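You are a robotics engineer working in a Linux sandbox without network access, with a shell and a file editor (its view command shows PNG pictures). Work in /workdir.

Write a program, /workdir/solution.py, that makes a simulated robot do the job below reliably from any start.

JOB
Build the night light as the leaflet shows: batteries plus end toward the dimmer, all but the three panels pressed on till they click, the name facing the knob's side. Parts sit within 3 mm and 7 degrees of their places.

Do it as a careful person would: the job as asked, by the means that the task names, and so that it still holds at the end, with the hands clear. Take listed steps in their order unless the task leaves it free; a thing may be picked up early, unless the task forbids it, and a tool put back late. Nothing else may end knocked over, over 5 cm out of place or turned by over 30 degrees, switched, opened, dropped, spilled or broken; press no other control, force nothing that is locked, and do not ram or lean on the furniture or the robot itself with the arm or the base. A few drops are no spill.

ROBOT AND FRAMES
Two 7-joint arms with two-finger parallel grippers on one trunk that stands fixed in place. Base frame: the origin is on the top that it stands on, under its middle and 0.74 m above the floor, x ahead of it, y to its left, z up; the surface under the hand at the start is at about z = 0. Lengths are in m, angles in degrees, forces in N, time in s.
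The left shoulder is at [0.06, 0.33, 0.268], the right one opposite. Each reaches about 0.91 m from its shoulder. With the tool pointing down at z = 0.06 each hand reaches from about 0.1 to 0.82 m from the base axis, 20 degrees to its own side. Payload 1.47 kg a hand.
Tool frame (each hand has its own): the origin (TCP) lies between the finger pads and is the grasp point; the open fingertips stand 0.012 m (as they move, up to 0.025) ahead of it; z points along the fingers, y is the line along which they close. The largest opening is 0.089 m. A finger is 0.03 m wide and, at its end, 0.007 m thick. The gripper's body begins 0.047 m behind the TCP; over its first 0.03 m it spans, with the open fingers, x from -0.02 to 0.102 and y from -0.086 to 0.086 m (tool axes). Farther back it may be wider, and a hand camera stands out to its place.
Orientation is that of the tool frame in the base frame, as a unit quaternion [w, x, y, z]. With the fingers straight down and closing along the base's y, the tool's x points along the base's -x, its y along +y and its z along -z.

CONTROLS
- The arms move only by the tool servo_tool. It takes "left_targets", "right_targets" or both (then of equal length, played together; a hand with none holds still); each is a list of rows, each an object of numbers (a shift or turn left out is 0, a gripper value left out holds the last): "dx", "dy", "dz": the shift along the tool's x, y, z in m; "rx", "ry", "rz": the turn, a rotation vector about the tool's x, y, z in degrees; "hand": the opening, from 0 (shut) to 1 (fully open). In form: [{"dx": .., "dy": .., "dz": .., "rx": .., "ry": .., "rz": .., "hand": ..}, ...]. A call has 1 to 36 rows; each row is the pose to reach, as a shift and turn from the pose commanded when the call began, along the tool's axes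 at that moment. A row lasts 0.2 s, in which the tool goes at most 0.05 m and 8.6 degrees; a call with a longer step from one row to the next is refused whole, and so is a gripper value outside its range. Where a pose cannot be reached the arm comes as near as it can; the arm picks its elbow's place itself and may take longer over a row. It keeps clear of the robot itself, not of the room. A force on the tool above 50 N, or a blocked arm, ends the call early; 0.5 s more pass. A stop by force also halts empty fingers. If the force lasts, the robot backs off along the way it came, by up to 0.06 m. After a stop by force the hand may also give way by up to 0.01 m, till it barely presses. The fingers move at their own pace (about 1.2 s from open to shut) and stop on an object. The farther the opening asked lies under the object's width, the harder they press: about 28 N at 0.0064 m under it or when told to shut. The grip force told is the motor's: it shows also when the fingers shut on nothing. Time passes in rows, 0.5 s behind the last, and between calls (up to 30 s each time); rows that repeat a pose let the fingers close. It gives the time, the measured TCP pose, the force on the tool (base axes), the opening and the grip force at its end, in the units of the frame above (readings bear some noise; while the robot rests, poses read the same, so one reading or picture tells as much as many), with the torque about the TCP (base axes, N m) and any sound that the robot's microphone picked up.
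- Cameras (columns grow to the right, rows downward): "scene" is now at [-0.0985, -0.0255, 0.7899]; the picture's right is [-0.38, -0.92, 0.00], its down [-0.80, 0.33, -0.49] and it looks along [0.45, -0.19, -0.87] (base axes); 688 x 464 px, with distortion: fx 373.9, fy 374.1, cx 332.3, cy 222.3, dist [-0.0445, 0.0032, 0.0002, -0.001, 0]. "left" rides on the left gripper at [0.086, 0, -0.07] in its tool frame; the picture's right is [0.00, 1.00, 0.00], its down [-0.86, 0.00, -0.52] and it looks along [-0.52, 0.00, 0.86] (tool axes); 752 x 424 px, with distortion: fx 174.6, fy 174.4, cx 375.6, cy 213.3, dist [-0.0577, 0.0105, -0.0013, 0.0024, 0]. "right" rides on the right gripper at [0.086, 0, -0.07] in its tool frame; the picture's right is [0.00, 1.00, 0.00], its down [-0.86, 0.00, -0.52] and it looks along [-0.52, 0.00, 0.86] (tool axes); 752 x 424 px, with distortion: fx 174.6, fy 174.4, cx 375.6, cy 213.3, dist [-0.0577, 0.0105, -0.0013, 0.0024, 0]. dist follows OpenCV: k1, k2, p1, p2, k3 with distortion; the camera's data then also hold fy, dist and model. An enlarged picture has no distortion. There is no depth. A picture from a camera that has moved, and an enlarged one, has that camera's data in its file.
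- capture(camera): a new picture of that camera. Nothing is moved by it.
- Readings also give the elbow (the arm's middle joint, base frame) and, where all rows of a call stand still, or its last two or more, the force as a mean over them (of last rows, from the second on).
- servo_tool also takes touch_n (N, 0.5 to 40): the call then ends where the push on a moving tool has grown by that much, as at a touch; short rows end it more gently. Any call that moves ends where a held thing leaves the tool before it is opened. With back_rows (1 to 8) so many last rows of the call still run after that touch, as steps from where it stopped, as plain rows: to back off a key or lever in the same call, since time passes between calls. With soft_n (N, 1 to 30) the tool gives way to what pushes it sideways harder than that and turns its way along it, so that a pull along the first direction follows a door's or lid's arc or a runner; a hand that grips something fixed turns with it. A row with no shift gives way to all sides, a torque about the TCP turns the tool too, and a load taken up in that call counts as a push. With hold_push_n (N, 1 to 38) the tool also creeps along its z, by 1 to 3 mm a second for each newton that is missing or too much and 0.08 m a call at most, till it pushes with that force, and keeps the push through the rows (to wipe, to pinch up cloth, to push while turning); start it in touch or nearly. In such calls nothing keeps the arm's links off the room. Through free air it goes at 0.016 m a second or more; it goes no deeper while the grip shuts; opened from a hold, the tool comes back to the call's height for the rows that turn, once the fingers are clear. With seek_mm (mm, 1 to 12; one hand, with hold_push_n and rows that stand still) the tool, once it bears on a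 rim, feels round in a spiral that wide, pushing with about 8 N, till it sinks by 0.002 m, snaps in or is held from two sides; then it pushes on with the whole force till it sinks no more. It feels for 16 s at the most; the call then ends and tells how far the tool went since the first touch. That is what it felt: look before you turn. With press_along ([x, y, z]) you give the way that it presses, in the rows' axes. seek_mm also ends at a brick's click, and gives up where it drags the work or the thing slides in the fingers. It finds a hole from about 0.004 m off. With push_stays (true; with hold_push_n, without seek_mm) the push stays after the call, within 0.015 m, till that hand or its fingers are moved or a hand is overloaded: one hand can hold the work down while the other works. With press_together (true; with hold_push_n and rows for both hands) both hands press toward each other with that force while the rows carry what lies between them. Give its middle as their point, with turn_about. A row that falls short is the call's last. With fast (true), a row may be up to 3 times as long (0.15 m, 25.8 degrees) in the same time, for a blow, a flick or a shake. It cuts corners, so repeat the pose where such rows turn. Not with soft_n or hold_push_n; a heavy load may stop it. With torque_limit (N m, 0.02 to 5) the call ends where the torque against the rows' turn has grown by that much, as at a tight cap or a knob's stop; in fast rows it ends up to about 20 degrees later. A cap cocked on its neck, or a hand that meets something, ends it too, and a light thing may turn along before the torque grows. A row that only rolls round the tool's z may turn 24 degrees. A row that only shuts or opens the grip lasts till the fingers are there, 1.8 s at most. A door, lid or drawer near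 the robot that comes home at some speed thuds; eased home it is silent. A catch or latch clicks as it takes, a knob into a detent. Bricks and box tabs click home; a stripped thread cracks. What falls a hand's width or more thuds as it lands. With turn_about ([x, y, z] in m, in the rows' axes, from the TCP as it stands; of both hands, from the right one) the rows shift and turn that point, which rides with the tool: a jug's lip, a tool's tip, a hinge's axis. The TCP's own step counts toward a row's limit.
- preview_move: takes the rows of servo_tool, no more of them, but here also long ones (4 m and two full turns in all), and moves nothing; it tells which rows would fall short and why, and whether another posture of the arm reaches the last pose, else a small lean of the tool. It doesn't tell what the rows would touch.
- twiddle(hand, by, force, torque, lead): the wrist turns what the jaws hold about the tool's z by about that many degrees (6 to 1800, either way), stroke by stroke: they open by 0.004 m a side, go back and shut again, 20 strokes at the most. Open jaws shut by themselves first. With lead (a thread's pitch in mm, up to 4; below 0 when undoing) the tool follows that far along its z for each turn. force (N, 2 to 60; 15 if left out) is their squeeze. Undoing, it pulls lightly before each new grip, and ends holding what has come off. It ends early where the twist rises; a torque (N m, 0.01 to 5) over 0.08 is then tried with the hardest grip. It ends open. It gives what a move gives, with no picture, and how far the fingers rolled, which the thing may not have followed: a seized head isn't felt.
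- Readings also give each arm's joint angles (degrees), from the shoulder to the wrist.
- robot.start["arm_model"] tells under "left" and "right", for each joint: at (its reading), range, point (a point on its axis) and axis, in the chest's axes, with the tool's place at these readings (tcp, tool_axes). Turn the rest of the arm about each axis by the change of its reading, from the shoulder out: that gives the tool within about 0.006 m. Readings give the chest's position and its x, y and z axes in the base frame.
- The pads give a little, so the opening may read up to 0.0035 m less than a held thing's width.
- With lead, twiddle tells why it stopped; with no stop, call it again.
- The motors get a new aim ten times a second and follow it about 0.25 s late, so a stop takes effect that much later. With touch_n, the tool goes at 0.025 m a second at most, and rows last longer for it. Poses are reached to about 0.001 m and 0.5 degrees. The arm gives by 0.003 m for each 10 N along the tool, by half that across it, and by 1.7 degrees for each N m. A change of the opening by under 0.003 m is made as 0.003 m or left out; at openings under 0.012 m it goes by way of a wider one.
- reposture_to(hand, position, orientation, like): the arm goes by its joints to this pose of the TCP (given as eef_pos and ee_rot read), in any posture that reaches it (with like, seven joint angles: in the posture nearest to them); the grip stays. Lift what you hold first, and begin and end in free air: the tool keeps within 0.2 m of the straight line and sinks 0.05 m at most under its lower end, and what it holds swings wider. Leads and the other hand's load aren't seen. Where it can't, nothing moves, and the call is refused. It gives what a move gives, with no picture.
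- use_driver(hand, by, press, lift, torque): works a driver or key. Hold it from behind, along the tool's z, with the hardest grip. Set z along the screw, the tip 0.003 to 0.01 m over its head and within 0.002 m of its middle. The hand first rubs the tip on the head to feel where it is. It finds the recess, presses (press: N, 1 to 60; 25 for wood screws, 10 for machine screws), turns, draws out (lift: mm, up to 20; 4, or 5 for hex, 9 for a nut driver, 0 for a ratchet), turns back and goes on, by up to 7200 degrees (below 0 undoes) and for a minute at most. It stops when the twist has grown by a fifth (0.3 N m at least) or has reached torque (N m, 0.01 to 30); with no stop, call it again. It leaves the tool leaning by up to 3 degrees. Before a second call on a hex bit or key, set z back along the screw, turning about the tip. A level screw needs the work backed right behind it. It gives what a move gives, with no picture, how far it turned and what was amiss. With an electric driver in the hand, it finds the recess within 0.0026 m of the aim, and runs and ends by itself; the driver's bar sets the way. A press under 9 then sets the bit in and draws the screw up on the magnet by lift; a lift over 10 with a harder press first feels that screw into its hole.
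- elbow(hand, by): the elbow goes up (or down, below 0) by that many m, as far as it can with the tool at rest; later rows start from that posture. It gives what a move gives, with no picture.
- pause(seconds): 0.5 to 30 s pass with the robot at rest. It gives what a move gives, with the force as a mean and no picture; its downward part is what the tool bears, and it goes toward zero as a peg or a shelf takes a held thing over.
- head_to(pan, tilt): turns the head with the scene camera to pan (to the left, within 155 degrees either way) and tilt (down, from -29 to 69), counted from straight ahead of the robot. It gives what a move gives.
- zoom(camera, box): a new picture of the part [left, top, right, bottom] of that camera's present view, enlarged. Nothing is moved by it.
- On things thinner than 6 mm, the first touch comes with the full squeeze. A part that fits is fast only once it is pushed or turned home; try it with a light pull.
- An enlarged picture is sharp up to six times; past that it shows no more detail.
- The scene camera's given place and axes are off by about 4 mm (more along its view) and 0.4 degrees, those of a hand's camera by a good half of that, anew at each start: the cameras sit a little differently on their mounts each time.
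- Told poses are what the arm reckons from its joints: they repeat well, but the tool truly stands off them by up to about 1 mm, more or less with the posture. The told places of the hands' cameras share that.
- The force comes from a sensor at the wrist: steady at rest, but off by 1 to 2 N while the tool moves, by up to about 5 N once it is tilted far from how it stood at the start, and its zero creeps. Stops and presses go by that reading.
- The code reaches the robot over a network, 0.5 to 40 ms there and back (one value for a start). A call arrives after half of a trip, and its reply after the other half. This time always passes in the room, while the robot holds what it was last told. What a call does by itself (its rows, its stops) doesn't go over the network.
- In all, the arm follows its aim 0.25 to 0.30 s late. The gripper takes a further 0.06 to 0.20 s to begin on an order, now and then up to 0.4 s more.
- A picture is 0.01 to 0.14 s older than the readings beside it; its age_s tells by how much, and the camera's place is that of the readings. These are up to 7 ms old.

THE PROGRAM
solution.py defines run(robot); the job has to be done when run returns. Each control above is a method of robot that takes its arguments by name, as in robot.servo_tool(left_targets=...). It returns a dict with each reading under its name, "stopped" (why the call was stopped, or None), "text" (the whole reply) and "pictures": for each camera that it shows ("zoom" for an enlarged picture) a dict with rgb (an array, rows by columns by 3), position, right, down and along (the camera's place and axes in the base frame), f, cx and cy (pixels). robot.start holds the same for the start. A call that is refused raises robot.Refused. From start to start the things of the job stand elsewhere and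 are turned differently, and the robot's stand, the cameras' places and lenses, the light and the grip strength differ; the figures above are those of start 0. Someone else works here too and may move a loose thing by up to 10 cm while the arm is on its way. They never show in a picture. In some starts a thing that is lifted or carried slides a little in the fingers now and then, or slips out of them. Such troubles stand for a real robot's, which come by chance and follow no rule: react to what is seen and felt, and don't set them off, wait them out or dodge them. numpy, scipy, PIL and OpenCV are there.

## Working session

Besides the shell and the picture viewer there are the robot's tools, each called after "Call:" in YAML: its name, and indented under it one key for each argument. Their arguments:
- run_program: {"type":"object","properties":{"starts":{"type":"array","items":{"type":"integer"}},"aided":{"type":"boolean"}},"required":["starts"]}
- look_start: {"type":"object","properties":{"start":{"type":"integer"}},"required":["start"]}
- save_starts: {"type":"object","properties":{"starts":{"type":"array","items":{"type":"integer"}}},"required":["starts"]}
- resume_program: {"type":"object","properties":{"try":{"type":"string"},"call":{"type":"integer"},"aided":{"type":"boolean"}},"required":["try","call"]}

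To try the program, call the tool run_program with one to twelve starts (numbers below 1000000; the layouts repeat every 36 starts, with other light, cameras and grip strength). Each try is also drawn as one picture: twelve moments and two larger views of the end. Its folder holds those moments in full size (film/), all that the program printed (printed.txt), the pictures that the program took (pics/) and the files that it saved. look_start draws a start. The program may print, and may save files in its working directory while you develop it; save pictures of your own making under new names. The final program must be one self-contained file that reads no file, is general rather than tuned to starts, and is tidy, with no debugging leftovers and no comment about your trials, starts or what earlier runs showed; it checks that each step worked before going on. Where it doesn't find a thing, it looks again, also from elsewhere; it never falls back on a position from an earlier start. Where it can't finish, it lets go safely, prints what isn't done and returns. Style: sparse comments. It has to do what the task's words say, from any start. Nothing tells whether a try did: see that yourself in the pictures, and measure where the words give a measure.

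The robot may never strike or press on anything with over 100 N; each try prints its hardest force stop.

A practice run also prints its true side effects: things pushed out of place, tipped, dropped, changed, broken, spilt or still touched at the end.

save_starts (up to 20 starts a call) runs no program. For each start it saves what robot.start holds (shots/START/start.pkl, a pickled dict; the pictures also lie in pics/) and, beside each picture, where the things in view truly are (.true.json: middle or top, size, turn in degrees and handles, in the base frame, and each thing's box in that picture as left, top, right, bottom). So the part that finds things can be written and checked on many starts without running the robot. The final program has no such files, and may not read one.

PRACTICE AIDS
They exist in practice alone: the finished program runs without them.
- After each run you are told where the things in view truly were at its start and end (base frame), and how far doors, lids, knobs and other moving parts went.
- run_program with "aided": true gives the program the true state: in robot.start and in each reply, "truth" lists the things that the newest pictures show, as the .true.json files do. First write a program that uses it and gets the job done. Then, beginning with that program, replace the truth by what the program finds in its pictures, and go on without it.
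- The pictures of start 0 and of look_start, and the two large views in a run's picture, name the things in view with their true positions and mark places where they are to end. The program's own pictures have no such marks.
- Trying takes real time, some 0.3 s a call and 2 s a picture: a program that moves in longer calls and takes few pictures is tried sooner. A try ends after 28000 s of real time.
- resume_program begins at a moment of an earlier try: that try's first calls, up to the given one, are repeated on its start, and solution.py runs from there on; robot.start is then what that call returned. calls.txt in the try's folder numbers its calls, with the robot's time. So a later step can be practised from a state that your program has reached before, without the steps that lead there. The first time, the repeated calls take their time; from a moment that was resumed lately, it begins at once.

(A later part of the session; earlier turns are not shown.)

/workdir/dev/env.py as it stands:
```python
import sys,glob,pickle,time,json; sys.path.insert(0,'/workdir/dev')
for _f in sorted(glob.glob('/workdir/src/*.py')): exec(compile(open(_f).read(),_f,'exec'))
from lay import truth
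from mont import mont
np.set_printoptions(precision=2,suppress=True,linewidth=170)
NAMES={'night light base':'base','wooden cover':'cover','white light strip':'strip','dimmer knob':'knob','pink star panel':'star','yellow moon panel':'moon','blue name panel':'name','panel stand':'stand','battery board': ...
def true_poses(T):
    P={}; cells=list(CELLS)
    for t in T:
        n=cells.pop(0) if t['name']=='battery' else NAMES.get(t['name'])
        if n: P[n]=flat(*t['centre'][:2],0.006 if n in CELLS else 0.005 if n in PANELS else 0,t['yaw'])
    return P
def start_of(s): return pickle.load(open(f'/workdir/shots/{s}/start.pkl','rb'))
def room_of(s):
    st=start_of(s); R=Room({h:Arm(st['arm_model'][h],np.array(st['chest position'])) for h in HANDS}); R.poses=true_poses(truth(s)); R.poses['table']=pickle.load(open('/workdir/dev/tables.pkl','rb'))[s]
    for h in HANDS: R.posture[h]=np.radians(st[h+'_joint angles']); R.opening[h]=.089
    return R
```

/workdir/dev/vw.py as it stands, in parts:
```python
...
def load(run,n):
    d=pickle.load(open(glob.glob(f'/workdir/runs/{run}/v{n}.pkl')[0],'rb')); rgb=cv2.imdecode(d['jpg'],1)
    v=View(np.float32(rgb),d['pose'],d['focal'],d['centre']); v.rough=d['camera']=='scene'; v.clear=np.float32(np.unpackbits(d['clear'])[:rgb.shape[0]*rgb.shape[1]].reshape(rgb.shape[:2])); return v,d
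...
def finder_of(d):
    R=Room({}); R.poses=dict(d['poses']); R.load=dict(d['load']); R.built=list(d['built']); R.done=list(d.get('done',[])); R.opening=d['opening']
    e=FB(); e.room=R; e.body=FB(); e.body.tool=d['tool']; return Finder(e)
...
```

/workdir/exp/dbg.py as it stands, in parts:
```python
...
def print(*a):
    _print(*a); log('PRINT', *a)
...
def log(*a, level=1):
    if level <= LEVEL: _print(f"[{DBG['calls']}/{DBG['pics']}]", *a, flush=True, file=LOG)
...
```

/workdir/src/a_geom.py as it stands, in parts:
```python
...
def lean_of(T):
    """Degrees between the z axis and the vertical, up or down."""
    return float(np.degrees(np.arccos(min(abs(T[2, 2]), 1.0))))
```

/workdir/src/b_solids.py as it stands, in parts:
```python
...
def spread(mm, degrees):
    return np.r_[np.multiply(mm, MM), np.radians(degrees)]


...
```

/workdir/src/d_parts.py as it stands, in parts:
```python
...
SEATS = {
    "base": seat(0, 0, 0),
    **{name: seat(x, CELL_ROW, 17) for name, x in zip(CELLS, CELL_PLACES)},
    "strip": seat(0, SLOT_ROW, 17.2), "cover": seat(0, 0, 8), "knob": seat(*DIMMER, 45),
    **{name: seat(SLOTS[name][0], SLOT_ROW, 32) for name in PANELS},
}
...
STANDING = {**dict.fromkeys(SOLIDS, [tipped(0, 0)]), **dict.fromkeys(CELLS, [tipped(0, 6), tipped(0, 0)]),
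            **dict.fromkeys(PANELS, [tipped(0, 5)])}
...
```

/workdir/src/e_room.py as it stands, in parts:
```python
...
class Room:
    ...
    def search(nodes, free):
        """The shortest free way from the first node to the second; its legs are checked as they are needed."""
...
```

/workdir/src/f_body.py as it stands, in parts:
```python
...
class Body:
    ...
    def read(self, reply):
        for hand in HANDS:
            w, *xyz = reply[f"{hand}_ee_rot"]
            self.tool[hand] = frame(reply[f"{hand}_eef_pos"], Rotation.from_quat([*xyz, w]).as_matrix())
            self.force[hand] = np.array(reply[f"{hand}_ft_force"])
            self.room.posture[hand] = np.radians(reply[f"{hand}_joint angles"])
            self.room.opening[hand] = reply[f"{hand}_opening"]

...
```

View /workdir/pics/m.png

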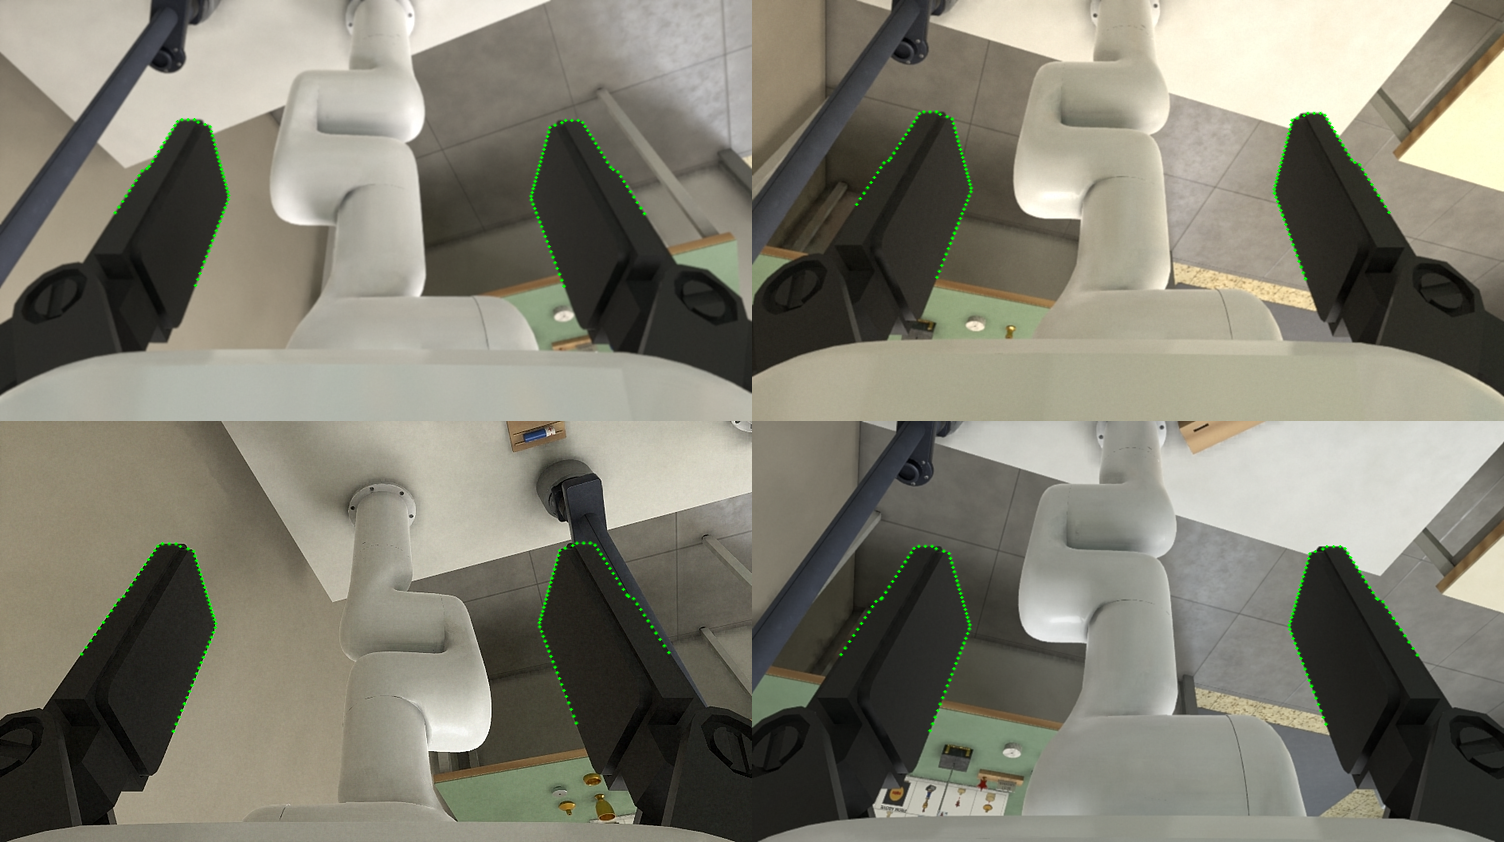

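```bash
cd /workdir/dev && python3 - <<'E'
from vw import *
for s in (13,):
  for n in range(9,106):
    f=glob.glob(f'/workdir/runs/021_start{s}/v{n}.pkl')
    if not f: continue
    v,d=load(f'021_start{s}',n); h=d['camera']
    if h=='scene' or (46<n<84): continue
    F=finder_of(d); out=''
    for name in ('base','cover','strip','name','moon'):
        if name not in d['poses'] or (name=='base' and 'cover' in d['built']) or (name=='strip' and 'cover' in d['built']): continue
        P=d['poses'][name].copy(); P[2,3]=SEATS[name][2,3] if name in d['built'] else STANDING[name][0][2,3]
        fit=F.fit([v],name,P,spread((6,6,6),(.05,.05,3)),(8,5,3,1.5,.8))
        if fit.score>.85 and fit.count>70: out+=f' {name} {fit.score:.2f}/{fit.count} dz {(fit.pose-P)[2,3]*1e3:.1f} dist {np.linalg.norm(v.eye-P[:3,3])*1e3:.0f}'
    if out: print(s,n,h[0],d['tool'][h][:3,3],f'{lean_of(d["tool"][h]):.0f}',out)
E
```

```text
13 13 l [ 0.29 -0.21  0.16] 1  base 0.99/244 dz 0.3 dist 227
13 14 l [ 0.29 -0.21  0.08] 1  base 1.00/88 dz -0.0 dist 145
13 15 l [ 0.29 -0.21  0.15] 0  base 0.99/219 dz 0.0 dist 224
13 16 l [ 0.29 -0.21  0.15] 0  base 1.00/79 dz -0.1 dist 224
13 20 l [ 0.24 -0.17  0.16] 1  base 0.98/191 dz 0.2 dist 242
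13 21 l [ 0.24 -0.17  0.08] 1  base 0.96/79 dz -0.1 dist 167
13 22 l [ 0.24 -0.17  0.15] 0  base 0.98/177 dz 0.5 dist 239
13 23 l [ 0.24 -0.17  0.15] 0  base 0.97/76 dz 0.0 dist 239
13 24 l [0.28 0.02 0.16] 0  strip 1.00/132 dz -0.0 dist 245
13 25 l [0.28 0.03 0.06] 0  strip 1.00/132 dz -0.0 dist 150
13 27 l [ 0.23 -0.19  0.16] 0  base 0.96/121 dz -0.1 dist 246
13 28 l [ 0.23 -0.19  0.08] 0  base 1.00/122 dz -0.2 dist 167
13 29 l [ 0.23 -0.19  0.15] 0  base 0.97/179 dz 0.3 dist 238 strip 1.00/271 dz 1.3 dist 221
13 30 l [ 0.23 -0.19  0.15] 0  base 1.00/150 dz -0.0 dist 238 strip 1.00/271 dz 1.3 dist 221
13 31 r [ 0.35 -0.39  0.17] 0  cover 0.97/330 dz -1.7 dist 258
13 32 r [ 0.35 -0.39  0.07] 0  cover 0.98/333 dz -2.1 dist 168
13 34 r [ 0.3  -0.1   0.17] 1  base 0.95/275 dz -0.3 dist 279 strip 0.96/199 dz -0.3 dist 270
13 35 r [ 0.3 -0.1  0.1] 1  base 0.87/254 dz -0.5 dist 223 strip 0.95/174 dz -0.4 dist 217
13 36 l [ 0.24 -0.18  0.15] 0  cover 0.99/264 dz -0.0 dist 230
13 42 l [ 0.19 -0.13  0.15] 0  cover 1.00/323 dz -1.2 dist 217
13 43 l [ 0.19 -0.13  0.15] 0  cover 1.00/97 dz -1.4 dist 217
13 45 r [ 0.44 -0.02  0.21] 0  cover 1.00/320 dz -2.3 dist 387
13 85 r [ 0.37 -0.07  0.21] 0  cover 1.00/217 dz -2.9 dist 339
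13 86 r [ 0.18 -0.15  0.21] 0  cover 1.00/316 dz -1.9 dist 272
13 87 r [ 0.18 -0.15  0.14] 0  cover 0.98/119 dz -1.9 dist 205
13 88 r [ 0.18 -0.15  0.16] 0  cover 1.00/257 dz -1.8 dist 225
13 91 r [ 0.42 -0.13  0.13] 0  moon 1.00/84 dz -2.2 dist 217
13 92 r [ 0.42 -0.13  0.21] 0  cover 0.99/92 dz -3.4 dist 326
13 93 r [ 0.28 -0.23  0.21] 1  cover 0.98/149 dz -1.6 dist 314
13 94 r [ 0.28 -0.23  0.14] 1  cover 1.00/119 dz -2.1 dist 257
13 95 r [ 0.28 -0.23  0.16] 1  cover 1.00/148 dz -2.2 dist 270
13 96 r [ 0.28 -0.23  0.16] 1  cover 1.00/104 dz -2.3 dist 270
13 97 r [ 0.4  -0.26  0.23] 0  name 0.96/110 dz -0.2 dist 325
13 98 r [ 0.47 -0.21  0.16] 0  name 0.97/83 dz -2.9 dist 243
13 99 r [ 0.54 -0.16  0.23] 0  name 0.97/111 dz -1.2 dist 324
13 100 r [ 0.47 -0.21  0.16] 0  name 0.98/125 dz -0.7 dist 242
13 102 r [ 0.23 -0.19  0.23] 0  cover 1.00/186 dz -1.5 dist 310
13 103 r [ 0.23 -0.19  0.16] 0  cover 1.00/86 dz -1.9 dist 245
13 104 r [ 0.23 -0.19  0.19] 0  cover 1.00/140 dz -1.9 dist 266 name 1.00/75 dz 2.6 dist 243
13 105 r [ 0.23 -0.19  0.19] 0  cover 1.00/89 dz -2.0 dist 266 name 1.00/76 dz 1.1 dist 243
```

```bash
cd /workdir && show(){ awk "/plan $2/{p=1} p" runs/$1/log.txt | grep -v "recognise\|aim error" | awk '/down/{k++; a[k]=$0; next} {if(k){print a[k-2>0?k-2:1]; print a[k>1?k-1:1]; k=0} print}' | head -$3 | sed -E 's/ +/ /g' | cut -c1-175; }; show 021_start7 moon 62 | grep -v "load moon \["
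```

```text
awk: cmd. line:1: /down/{k++; a[k]=$0; next} {if(k){print a[k-2>0?k-2:1]; print a[k>1?k-1:1]; k=0} print}
awk: cmd. line:1:                                              ^ syntax error
```

```bash
cd /workdir && cat > dev/show.py <<'E'
import sys,re
run,start,n=sys.argv[1],sys.argv[2],int(sys.argv[3]); skip=sys.argv[4] if len(sys.argv)>4 else 'recognise|aim error|load [a-z ]+\['
L=open(f'/workdir/runs/{run}/log.txt').read().split('\n'); i=next(k for k,l in enumerate(L) if re.search(start,l)); L=[l for l in L[i:] if not re.search(skip,l)]
L=[l for k,l in enumerate(L) if ' down ' not in l or k+2>=len(L) or ' down ' not in L[k+2] or ' down ' not in L[k+1]]
for l in L[:n]: print(re.sub(r'(\.\d)\d',r'\1',re.sub(r' +',' ',l).replace('[ ','[').replace(' ]',']'))[:170] if '/' in l[:9] and not re.search(r' \d\.\d+[/ ]\d',l) else re.sub(r' +',' ',l).replace('[ ','[')[:170])
E
python3 dev/show.py 021_start7 'plan moon' 66 2>/dev/null
```

```text
[394/54] plan moon right 18.7 [0. 0. 76.6] 0
[400/55] spot moon [350.7 -315.7 5.] -91.8 err [-0.3 -0.3 0.] 1.2 tilt 0
[404/56] measure moon 0.96 161 [0.23 0.17 -0.43 -0.09 0.03 -0.45]
[404/56] measure moon 0.95 158 [-0.18 -0.03 -0.08 -0.07 0.1 -0.11]
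[404/56] near moon [350.9 -315.8 5.] -92.4 err [-0.2 -0.1 0.] 0.6 tilt 0
[408/56] grip 0.038
[412/57] load moon 0.96/53 [-0. 0.07 0.01 0.14 -0. 0.25] 1.00/54 [-0.23 0.08 0.44 0.15 -0.42 0.22]
[416/58] spot cover [229.1 -222.6 8.2] -68.7 err [0.6 -0.1 0.2] 0.3 tilt 0
[416/58] measure cover 0.9 142 [-0.06 0.12 0.64 0.05 -0.08 0.03]
[419/59] load moon 0.95/40 [-0. -0.16 -0. 0.12 -0. 0.09] 1.00/40 [-0.23 -0.15 0. 0.12 -0.41 0.03]
[419/59] measure cover 0.8 108 [-0.37 -0. -0.45 0.03 -0.08 -0.07]
[419/59] close cover [229. -222.2 8.4] -68.7 err [0.2 -0. 0.4] 0.3 tilt 0
[427/59] down [0.2 -0.3 10.8] [0.1 0.8 5.9] 5
[428/59] down [0.4 -0.2 10.7] [-0.1 1.4 8.4] 5
[428/59] rests at 10.7 8.4
[439/59] down [-0.1 0.5 -0.4] [0.1 -0. -0.1] 5
[440/59] down [0.1 0.1 -0.4] [-0.7 1. 4.5] 5
[440/59] rests at -0.4 4.5
[441/59] PRINT Trying again: the moon has not gone in.
[445/60] load moon 0.89/42 [-0. 0.08 -0.01 -0.17 -0. 0.03] 0.98/46 [-0.42 0.09 3.7 -0.16 -1.77 0.08]
[449/61] spot cover [228.9 -222.4 8.] -68.8 err [0.3 -0.2 0.] 0.2 tilt 0
[449/61] measure cover 0.82 130 [-0.1 0.15 0.88 0.03 -0.05 0.03]
[452/62] load moon 0.95/40 [-0. -0.19 -0. 0.07 -0. 0.1 ] 1.00/40 [-0.25 -0.18 0.01 0.07 -0.4 0.05]
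[452/62] measure cover 0.88 119 [0.27 0.12 -0.38 0.03 -0.05 -0.03]
[452/62] close cover [229.2 -222.4 8.5] -68.8 err [0.5 0. 0.5] 0.2 tilt 0
[459/62] down [0.2 -0.1 10.7] [-0.8 0.7 3.4] 5
[460/62] down [0.3 -0.2 10.6] [-0.4 1.6 8.7] 5
[460/62] rests at 10.6 8.7
[462/62] PRINT Trying again: the moon has not gone in.
[466/63] load moon 0.93/37 [-0. 0.01 -0.01 -0.23 -0. 0.04] 0.95/38 [-0.31 -0. -0.02 -0.21 -0.2 0.03]
[469/64] spot cover [229.1 -222.4 8.] -68.7 err [0.4 -0.1 0.] 0.3 tilt 0
[469/64] measure cover 0.84 133 [-0.12 0.16 0.95 0.03 -0.05 0.02]
[472/65] load moon 0.93/40 [-0. -0.14 -0. 0.11 -0. 0.09] 0.95/40 [-0.21 -0.12 -0.04 0.13 -0.38 0.04]
[472/65] measure cover 0.84 105 [0.08 0.09 -0.49 0.05 -0.07 -0.02]
[472/65] close cover [229.3 -222.3 8.5] -68.7 err [0.4 0.2 0.5] 0.3 tilt 0
[479/65] down [0.4 -0.1 11.] [-0.5 1.3 4.1] 5
[480/65] down [0.4 -0. 10.9] [-0.4 1.8 8.5] 5
[480/65] rests at 10.9 8.5
[482/65] PRINT Trying again: the moon has not gone in.
[486/66] load moon 0.75/21 [-0. 0.19 -0.01 -0.13 -0. 0.14] 0.83/25 [-0.21 0.13 -0.11 -0.19 -0.18 0.05]
[490/67] spot cover [229.3 -222.5 8. ] -68.8 err [0.6 0.1 0. ] 0.2 tilt 0
[490/67] measure cover 0.89 141 [-0.08 0.16 0.97 0.03 -0.05 0.05]
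[493/68] load moon 0.93/39 [-0. -0.18 -0.01 0.16 -0. 0.04] 0.98/41 [-0.26 -0.2 -0. 0.16 -0.37 0.01]
[493/68] measure cover 0.8 109 [-0.08 -0.13 -0.61 0.05 -0.07 -0.02]
[493/68] close cover [229.3 -222.4 8.4] -68.8 err [0.4 0.1 0.4] 0.2 tilt 0
[505/68] down [0.2 -0.2 -0.] [-0.2 1.6 5.] 5
[506/68] down [0.3 0.1 -0. ] [0.2 0.8 6.4] 5
[506/68] rests at -0.0 6.4
[512/69] spot cover [229.4 -222.4 8. ] -68.9 err [0.5 0.2 0. ] 0.1 tilt 0
[513/70] confirm moon 0.97 60 [0.53 -0.13 -0.62 0.1 0.12 1.05]
[513/70] plan name right 15.6 [0. 0. 102.6] 0
[521/71] spot name [346.4 -410.7 5.] -92.2 err [-0.3 -0.7 -0.] -0.2 tilt 0
[525/72] measure name 0.92 226 [0.34 0.53 -0.34 0.09 0.03 -0.21]
[525/72] measure name 0.92 224 [0. -0.01 -0.08 0.1 -0.01 -0.01]
[525/72] near name [346.9 -411. 5.] -92.4 err [0. -0.1 0.] -0.4 tilt 0
[529/72] grip 0.038
[533/73] load name 0.98/83 [0. 0.03 0.01 0.1 0. 0.19] 0.99/85 [0. 0.02 -0.09 0.09 0.32 0.23]
[538/74] spot cover [228.8 -222.4 8.] -68.8 err [0.3 -0.3 0.] 0.2 tilt 0
[538/74] measure cover 0.79 153 [-0.02 0. -0.08 0.02 0.08 -0. ]
[541/75] load name 1.00/51 [0. -0.13 -0. 0.12 0. -0.19] 1.00/49 [0.06 -0.13 -0.02 0.12 0.11 -0.16]
[541/75] measure cover 0.74 92 [-0.01 0.23 0.24 -0.01 -0.02 0.11]
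[541/75] close cover [229. -222.3 8.2] -68.6 err [0.3 -0.1 0.2] 0.4 tilt 0
[553/75] down [0.1 -0.1 0.1] [1.8 1.1 4.5] 5
[554/75] down [0.1 -0.1 0.1] [-1.8 1.2 6.5] 5
[554/75] rests at 0.1 6.5
[560/76] spot cover [228.8 -222.1 8.] -68.8 err [0. -0.2 0.] 0.2 tilt 0
```

```bash
cd /workdir && python3 dev/show.py 021_start10 'plan moon' 14 'recognise|aim error|load [a-z ]+\[|down' 2>/dev/null; grep -B12 "rests at 8.8" runs/021_start10/log.txt | grep down | sed -E 's/ +/ /g' | tail -7; echo; python3 dev/show.py 021_start3 'stock first' 52 2>/dev/null | grep -v "stock [kc]"
```

```text
[440/74] plan moon right 16.2 [0. 0. 76.6] 0
[449/75] spot moon [347.4 -492.1 5.] -96.4 err [-0.9 0.3 0.] -1.4 tilt 0
[453/76] measure moon 0.95 156 [0.58 -1. -1.59 -0.21 0.23 0.46]
[453/76] measure moon 0.79 143 [-0.44 -0. -0.09 -0.29 0.25 -0.17]
[453/76] near moon [346.3 -492.1 5.] -96.1 err [-0.8 -0.7 0.] -1.1 tilt 0
[457/76] grip 0.041
[461/77] load moon 0.68/30 [-0. 0. -0.01 0.36 -0. 0.04] 0.89/41 [-0.25 -0.04 4.05 0.23 -1.79 0.01]
[466/78] spot cover [203.4 -262.7 7.] -102.1 err [0.9 -0.5 -1.] -0.1 tilt 0
[466/78] measure cover 0.99 153 [0.01 0.07 0.67 -0.03 -0.06 0.04]
[469/79] load moon 0.83/45 [-0. -0.04 -0. 0.01 -0. -0.05] 0.91/48 [-0.9 -0.06 3.4 -0. -0.88 -0.08]
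[469/79] measure cover 1.0 122 [0.07 0.1 -0.7 -0.05 -0.06 0.01]
[469/79] close cover [203.5 -262.9 6.9] -102.0 err [0.9 -0.3 -1.1] -0.0 tilt 0
[478/79] rests at 8.8 8.3
[484/80] spot cover [203.3 -262.8 6.9] -102.1 err [0.9 -0.5 -1.1] -0.1 tilt 0
[472/79] down [ 0.8 -0.4 17.2] [ 0. -0.1 0. ] 5
[473/79] down [-0.6 -0.7 15.3] [-0.2 -0.1 0.1] 5
[474/79] down [ 0.1 -0.1 12.6] [-0.1 -0. 0. ] 5
[475/79] down [ 0. 0.9 11.3] [-0. 0.1 0.2] 5
[476/79] down [-0. -0.5 9.1] [0.2 0.2 0.1] 5
[477/79] down [ 0.1 -0.8 8.8] [-1.1 0.7 4.2] 5
[478/79] down [ 0. -0.8 8.8] [-1. 1.1 8.3] 5

[19/9] stock first battery [156.8 63.1 6.] -53.9 err [1.9 -4.1 0.] 0.1 tilt 9
[19/9] stock second battery [118. 33.5 0.] -54.0 err [2.8 -2. -6.] 0.0 tilt 9
[19/9] plan first battery right 19.0 [0. 0. 29.0] 0
[26/10] spot first battery [158.1 66.4 6.] -53.6 err [-0.1 -1.1 0.] 0.4 tilt 9
[30/11] measure first battery 0.93 155 [0.08 0.11 -0.16 -0. 0.16 0.03]
[30/11] measure first battery 0.94 156 [-0.08 -0. -0.01 -0. 0.19 0. ]
[30/11] near first battery [158.1 66.5 6.] -53.6 err [-0.1 -1. 0.] 0.4 tilt 9
[34/11] grip 0.044
[38/12] load first battery 0.97/38 [0.96 0.37 0.07 -0.36 2.62 0.03] 0.97/38 [0.48 0.4 1.03 -0.39 1.72 0.07]
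[42/13] spot base [295.1 -63.4 0.] 166.1 err [0.1 -0.6] 0.1 tilt 0
[42/13] measure base 0.97 148 [0.06 0. -0.12 -0.06 -0.09 0. ]
[45/14] load first battery 0.88/37 [0.27 -0.35 0.03 0.34 0.44 -0.19] 0.86/38 [0.01 -0.33 0.64 0.33 -0.22 -0.16]
[45/14] measure base 0.98 93 [0.4 0.16 -0.22 -0.09 -0.07 -0.03]
[45/14] close base [294.6 -63.5 -0.3] 166.1 err [0.5 -0.4] 0.1 tilt 0
[51/14] down [0.7 0.2 11.1] [-0.8 -1.6 4.6] 0
[52/14] down [0.7 0.1 11.1] [-0.9 -1.4 8.4] 0
[52/14] rests at 11.1 8.4
[54/14] PRINT Trying again: the first battery has not gone in.
[58/15] load first battery 0.97/35 [0.35 -0.25 0.03 0.24 0.33 -0.06] 0.97/36 [0.13 -0.24 0.5 0.23 -0.21 -0.06]
[61/16] spot base [294.8 -63.9 -0.3] 166.1 err [0.2 -0.1] 0.1 tilt 0
[61/16] measure base 0.97 150 [0.05 0. -0.09 -0.03 -0.09 -0. ]
[64/17] load first battery 0.86/36 [-0.4 0.19 0.02 -0.18 -0.18 0.05] 0.86/37 [-0.45 0.2 0.25 -0.18 -0.56 0.07]
[64/17] measure base 0.98 93 [0.15 0.08 -0.11 -0.02 0.02 -0.02]
[64/17] close base [294.6 -63.9 -0.5] 166.1 err [0.4 -0.] 0.1 tilt 0
[70/17] down [0.4 0.1 11.3] [0.7 -1.2 4.5] 0
[71/17] down [0.4 0. 11.2] [-0.2 -0.3 6.3] 0
[71/17] rests at 11.2 6.3
[73/17] PRINT Trying again: the first battery has not gone in.
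[77/18] load first battery 0.97/34 [0.36 -0.2 0.04 0.19 0.45 0.05] 0.97/38 [-0.41 -0.12 1.97 0.12 -2.06 0.03]
[85/18] down [0.1 0.6 3.8] [1.2 0.5 2.7] 0
[86/18] down [-0. 0.4 3.8] [-1.2 0.8 5.2] 0
[86/18] rests at 3.8 5.2
[90/18] plan first battery right 19.4 [0. 0. 29.0] 0
[95/19] spot first battery [277.4 -177.8 0. ] 120.0 err [0.5 0.4 0. ] -0.0 tilt 9
[99/20] measure first battery 1.0 114 [-0.05 0.04 0.29 -0. 0.06 0.02]
[99/20] measure first battery 1.0 114 [0.13 0.01 0.02 -0. 0.04 0. ]
[99/20] near first battery [277.3 -177.8 0. ] 120.0 err [0.5 0.5 0. ] 0.0 tilt 9
[103/20] grip 0.044
[107/21] load first battery 1.00/31 [-0.44 -0.14 -0. 0.13 0.4 -0.09] 1.00/31 [-0.37 -0.14 -0.21 0.14 0.75 -0.1 ]
[111/22] spot base [294.5 -63.9 -0.5] 166.1 err [0.5 -0.] 0.1 tilt 0
[111/22] measure base 0.97 137 [0.03 0. -0.07 -0.02 -0.04 -0. ]
[114/23] load first battery 0.83/38 [0.25 0.13 -0.03 -0.12 -0.27 0.09] 0.89/39 [0.44 0.12 -0.56 -0.11 0.43 0.11]
[114/23] measure base 0.99 89 [-0.21 0.03 -0.17 -0.05 -0.03 -0.01]
[114/23] close base [294.7 -63.9 -0.8] 166.1 err [0.3 0.] 0.1 tilt 0
[123/23] down [-0.1 0.8 5.4] [-0.5 0.3 5.4] 0
[124/23] down [-0.1 0.9 5.3] [-1.3 -1.1 8.3] 0
[124/23] rests at 5.3 8.3
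[131/24] spot base [294.3 -64.2 -0.8] 165.9 err [0.6 0.4] -0.1 tilt 0
[132/25] confirm first battery 0.89 62 [-0.71 -0.13 6.23 0.01 0.88 -0.53]
[139/25] down [0. 0.3 4.7] [-1.1 -1.2 4.5] 0
[140/25] down [-0.3 0.1 2.6] [0.6 0.4 6. ] 0
```

```bash
cd /workdir && wc -l src/*.py exp/dbg.py && cat src/j_finder.py
```

```text
   82 src/a_geom.py
  267 src/b_solids.py
  121 src/c_arms.py
  147 src/d_parts.py
  255 src/e_room.py
  102 src/f_body.py
  121 src/g_search.py
   80 src/h_eyes.py
  146 src/i_plans.py
  230 src/j_finder.py
  342 src/k_job.py
   41 exp/dbg.py
 1934 total


# ---------------------------------------------------------------- keeping track of the things

ALL_ROUND = range(0, 360, 5)
LOOSE = spread((8, 8, 8), (10, 10, 10))


def area_round(pose, reach):
    return pose[0, 3] - reach, pose[0, 3] + reach, pose[1, 3] - reach, pose[1, 3] + reach


def levelled(pose, z):
    return flat(*pose[:2, 3], z, yaw_of(pose))


def settled(name, pose):
    """The pose without a round part's spin, and put on the table, board or stand if it is nearly there."""
    if name in CELLS:
        along, middle = pose[:3, 0], apply(pose, LYING[:3, 3])
        across = unit(np.cross(UP, along))
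        pose = frame(middle, np.c_[along, across, np.cross(along, across)]) @ frame(-LYING[:3, 3])
    elif name == "knob" and lean_of(pose) > 20:
        across = unit(np.cross(UP, pose[:3, 2]))
        pose = frame(pose[:3, 3], np.c_[across, np.cross(pose[:3, 2], across), pose[:3, 2]])
    for rest in STANDING[name]:
        if pose[2, 2] > np.cos(np.radians(4)) and abs(pose[2, 3] - rest[2, 3]) < 2.5 * MM:
            return levelled(pose, rest[2, 3])
    return pose


def turned_round(name, pose):
    middle = np.mean([point for _, point, weight in MARKS[name] if weight > 0], 0)
    return pose @ flat(2 * middle[0], 0, 0, 180)


def colours_on(views, pose, points):
    return np.vstack([view.colours_at(apply(pose, np.array(points) * MM)) for view in views])


def shows_print(views, pose):
    """Whether the side of the name panel that these views see bears the name."""
    blue = colours_on(views, pose @ UPRIGHT, on_face(itertools.product(range(-26, 27), range(24, 56))))[:, 2]
    return len(blue) < 300 or np.percentile(blue, 8) < 0.72 * np.percentile(blue, 75)


def plus_sign(views, pose):
    """How red the reddest spots are where a battery in this pose has its plus signs."""
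    points = [(x, y, 7 + z) for x in np.arange(12, 23.1, 0.5) for y, z in circle(0, 0, 7, 25, 10, 160)]
    red, green, blue = colours_on(views, pose, points).T
    redness = np.minimum(red - green, red - 2 * green + blue) / (red + green + blue + 30)
    return np.percentile(redness, 93) if len(redness) > 100 else 0.05


def guesses(views, name, area, rests, yaws):
    """Rough poses of a thing that lies in area in one of those ways."""
    if name == "knob":
        spots = sorted(specks(views, area), key=lambda option: -option[0])[:20 if len(rests) == 1 else 4]
        return [spot @ flat(0, 0, 0, yaw) @ rest @ frame((0, 0, -4 * MM * lies))
                for _, spot in spots for rest in rests for lies in [lean_of(rest) > 20]
                for yaw in range(0, 360, 30 if lies else 360)]
    found = [option for rest in rests for option in candidates(views, name, area, rest, yaws)]
    return [pose for merit, pose in sorted(found, key=lambda option: -option[0])[:4 * len(rests[:3])] if merit > 0.25]


class Finder:
    """Notes in the room where things are. Those in missing have to be looked for; those in upset may lie any way."""
    GOOD = 0.68

    def __init__(self, eyes):
        self.eyes, self.body, self.room = eyes, eyes.body, eyes.room
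        self.missing, self.upset, self.mistakes = set(), set(), []

    def lose(self, name):
        self.missing.add(name)
        if name not in self.room.built:
            self.upset.add(name)

    def riders(self, name):
        return self.room.riders(name) if name == self.room.anchor else []

    def around(self, pose, without):
        """The solids and poses of the other things nearby, held or not."""
        poses = dict(self.room.poses)
        poses.update({load[0]: self.body.tool[hand] @ load[1] for hand, load in self.room.load.items() if load})
        return [(SOLIDS[name], at) for name, at in poses.items()
                if name not in without and np.linalg.norm(at[:3, 3] - pose[:3, 3]) < 0.3]

    def fit(self, views, name, guess, freedom, reaches):
        solids = SOLIDS[name] + [solid.moved(inv(SEATS[name]) @ SEATS[rider], edges=rider == "strip" and rider in self.room.done)
                                 for rider in self.riders(name) for solid in SOLIDS[rider]]
        return fit_pose(views, solids, guess, freedom, reaches, self.around(guess, [name, *self.riders(name)]))

    def recognise(self, views, name, starts):
        """The pose near one of starts in which the thing best fits these views, or None."""
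        rough, options = views[0].rough, []
        twin = [pose for rest, pose in self.room.poses.items() if rest != name and SOLIDS[rest] is SOLIDS[name]]
        taken = twin + [pose for thing, pose in self.mistakes if thing == name and rough]
        # The length of a long thing tells how far off it is, which the scene camera needs.
        level = spread((6, 6, 4 if rough and BULK[name][0][1][0] > 0.04 else 0.05), (0.1, 0.1, 8))
        for start in starts:
            firm = name in self.room.built or stands(name, start)
            fit = self.fit(views, name, start, level if firm else LOOSE, (8, 5, 3, 1.5, 1))
            pose = levelled(fit.pose, start[2, 3]) if firm else settled(name, fit.pose)
            if name in CELLS and plus_sign(views, pose) < plus_sign(views, turned_round(name, pose)):
                continue
            sunk = corners_of(name, pose)[:, 2].min() < (-0.015 if rough else -0.006)
            if (fit.score > self.GOOD - 0.15 * (rough and name in self.upset) and fit.count >= 12 and not sunk
                    and all(gap_between(pose, place)[0] > 0.013 for place in taken)):
                options.append((fit.score * fit.count ** 0.1 + 0.05 * firm, pose, fit))
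        log('   recognise', name, len(starts), sorted({f'{o[2].score:.2f}/{o[2].count}/z{o[1][2, 3] * 1e3:.0f}/t{np.degrees(np.arccos(min(1, o[1][2, 2]))):.0f}' for o in options})[::-1][:5], level=2)
        return self.facing(views, name, best_of(options)[1]) if options else None

    def facing(self, views, name, pose):
        """A panel's pose with its front toward -y; only the name tells its sides apart."""
        if name not in PANELS:
            return pose
        sight = unit(apply(inv(pose), views[0].eye) - 0.04 * UP)[1]
        agreement = self.room.poses[name][:3, 1] @ pose[:3, 1] if name in self.room.poses else 0.0
        if abs(agreement) > 0.8 and (name != "name" or abs(sight) < 0.45):
            right = agreement > 0
        else:
            right = (sight < 0) == (name != "name" or shows_print(views, pose))
        return pose if right else pose @ flat(0, 0, 0, 180)

    def find(self, views, name, area, yaws=ALL_ROUND, also=()):
        rests = STANDING[name]
        if name in self.room.built and name in self.room.poses:
            rests, yaws = [frame(SEATS[name][2, 3] * UP)], yaw_of(self.room.poses[name]) + np.arange(-40, 41, 4)
        elif name in self.upset:
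            rests, yaws, also = rests + FALLEN[name], ALL_ROUND, [*also, self.room.seat(name)]
        starts = guesses(views, name, area, rests, yaws)
        if name in CELLS or name == "base" and name not in self.room.poses or name == "cover" and name not in self.room.built:
            starts += [turned_round(name, start) for start in starts]
        return self.recognise(views, name, [*starts, *also])

    def take_stock(self, views):
        """Notes those of the missing things that these views show."""
        def hide(thing):
            for view in views:
                view.hide_solids(SOLIDS[thing], self.room.poses[thing])

        hide("leaflet")
        for name in [name for name in THINGS if name in self.missing]:
            pose = None
            if name == "knob" and name not in self.upset:
                for known in self.room.poses:
                    hide(known)
            if name in PANELS and name not in self.upset and "stand" in self.room.poses:
                stand = self.room.poses["stand"]
                pose = self.find(views, name, area_round(stand, 0.14), [yaw_of(stand)])
            pose = self.find(views, name, WORK_AREA) if pose is None else pose
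            if pose is not None:
                self.room.note(name, pose)
                self.missing.remove(name)
                report('stock', self, name)

    def spot(self, hand, name):
        """Finds the thing under the hand, and returns the view. If it has moved far, notes where to and raises."""
        last = self.room.poses[name]
        for reach, yaws in ((0.025, yaw_of(last) + np.arange(-8, 9, 4)), (0.13, ALL_ROUND)):
            view = self.eyes.zoom_on(hand, corners_of(name, last, np.array([reach, reach, reach if name in self.upset else 0.005])))
            pose = self.find([view], name, area_round(last, reach + 0.03 * (name in self.upset)), yaws, [last])
            if pose is not None:
                if name == "strip" or name == "knob" and lean_of(pose) < 20:
                    pose = min(twins(name, pose), key=lambda twin: gap_between(twin, last)[1])
                self.room.note(name, pose)
                report('spot', self, name)
                shift, spin = gap_between(last, pose)
                if shift > 0.025 or spin > 10 + 10 * (name == "knob"):
                    raise Trouble(f"the {name} lies differently")
                return view
        self.mistakes.append((name, last))
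        self.lose(name)
        raise Trouble(f"the {name} is not where it was")

    def measure(self, views, name, freedom, reaches=(4, 2.5, 1.5, 0.8)):
        fit = self.fit(views, name, self.room.poses[name], freedom, reaches)
        log('   measure', name, round(fit.score, 2), fit.count, untwist(inv(self.room.poses[name]) @ fit.pose) * [1e3, 1e3, 1e3, 57.3, 57.3, 57.3])
        if fit.score < self.GOOD or fit.count < 12:
            raise Trouble(f"the {name} is not seen well from near")
        return fit.pose

    def measure_anchor(self, view, mm, degrees):
        """The base's shadow would mislead about its height, so that is taken as known."""
        anchor = self.room.anchor
        pose = self.measure([view], anchor, spread((mm, mm, 0.15 if anchor == "base" else 0.7), (0.2, 0.2, degrees)))
        self.room.note(anchor, levelled(pose, pose[2, 3]))

    def measure_lying(self, views, name):
        """Notes where a loose thing lies from two views, which also tell if it lies at another height."""
        upright = stands(name, self.room.poses[name])
        if name != "knob" or not upright or name in self.upset:
            freedom = spread((4, 4, 4), (0.3, 0.3, 3)) if upright and name not in self.upset else LOOSE / 2
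            self.room.note(name, settled(name, self.measure(views, name, freedom, (6, 4, 2, 1))))
        if stands(name, self.room.poses[name]):
            pose = self.measure(views, name, spread((3, 3, 0.1), (0.3, 0.3, 0.01 if name == "knob" else 3)), (3, 2, 1))
            self.room.note(name, levelled(pose, self.room.poses[name][2, 3]))

    def measure_load(self, hand, view=None):
        """Finds how the part lies between the fingers, and whether it has slid."""
        (name, load), tool = self.room.load[hand], self.body.tool[hand]
        view = view or self.eyes.zoom_on(hand, corners_of(name, tool @ load, 0.01))
        solids = [solid.moved(load, solid.kind != KIND["hole"]) for solid in SOLIDS[name]]
        others = self.around(tool, [name])
        # Too little shows of a panel or the knob to better what is known from taking it.
        along = 0.05 if name in (*PANELS, "knob") else 1.5
        fit = fit_pose([view], solids, tool, spread((along, 0.25, 0.15), (0.4, along, 0.4)), (3, 1.5, 0.8), others)
        slid = max((fit_pose([view], solids, raised(tool, -drop * MM), spread((0.7, 0.25, 1), (0.4, 3, 0.4)), (5, 3, 1.5, 0.8), others)
                    for drop in (0, 4, 7, 10)), key=lambda option: option.score)
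        log('   load', name, *[f'{f.score:.2f}/{f.count} {untwist(inv(tool) @ f.pose) * [1e3, 1e3, 1e3, 57.3, 57.3, 57.3]}' for f in (fit, slid)])
        if slid.score > fit.score + 0.12 and slid.count > fit.count:
            fit = slid
        if fit.score > 0.5 and fit.count >= 8:
            self.room.load[hand] = name, inv(tool) @ fit.pose @ load
        report('load', self, name, hand)

    def confirm(self, hand, name):
        """Sees that the part is in its seat."""
        self.spot(hand, self.room.anchor)
        if name != self.room.anchor:
            seat = self.room.seat(name)
            view = self.eyes.zoom_on(hand, corners_of(name, seat, 0.008))
            guess = raised(seat, 0.0 if name in PANELS else 0.6 * HANDLING[name].rests * MM)
            fit = self.fit([view], name, guess, spread((2, 2, 1.5), (2, 2, 2)), (4, 2.5, 1.5, 0.8))
            log('   confirm', name, round(fit.score, 2), fit.count, untwist(inv(seat) @ fit.pose) * [1e3, 1e3, 1e3, 57.3, 57.3, 57.3])
            if fit.score < 0.5:
                self.room.built.remove(name)
                self.lose(name)
                raise Trouble(f"the {name} is not in its seat")
```

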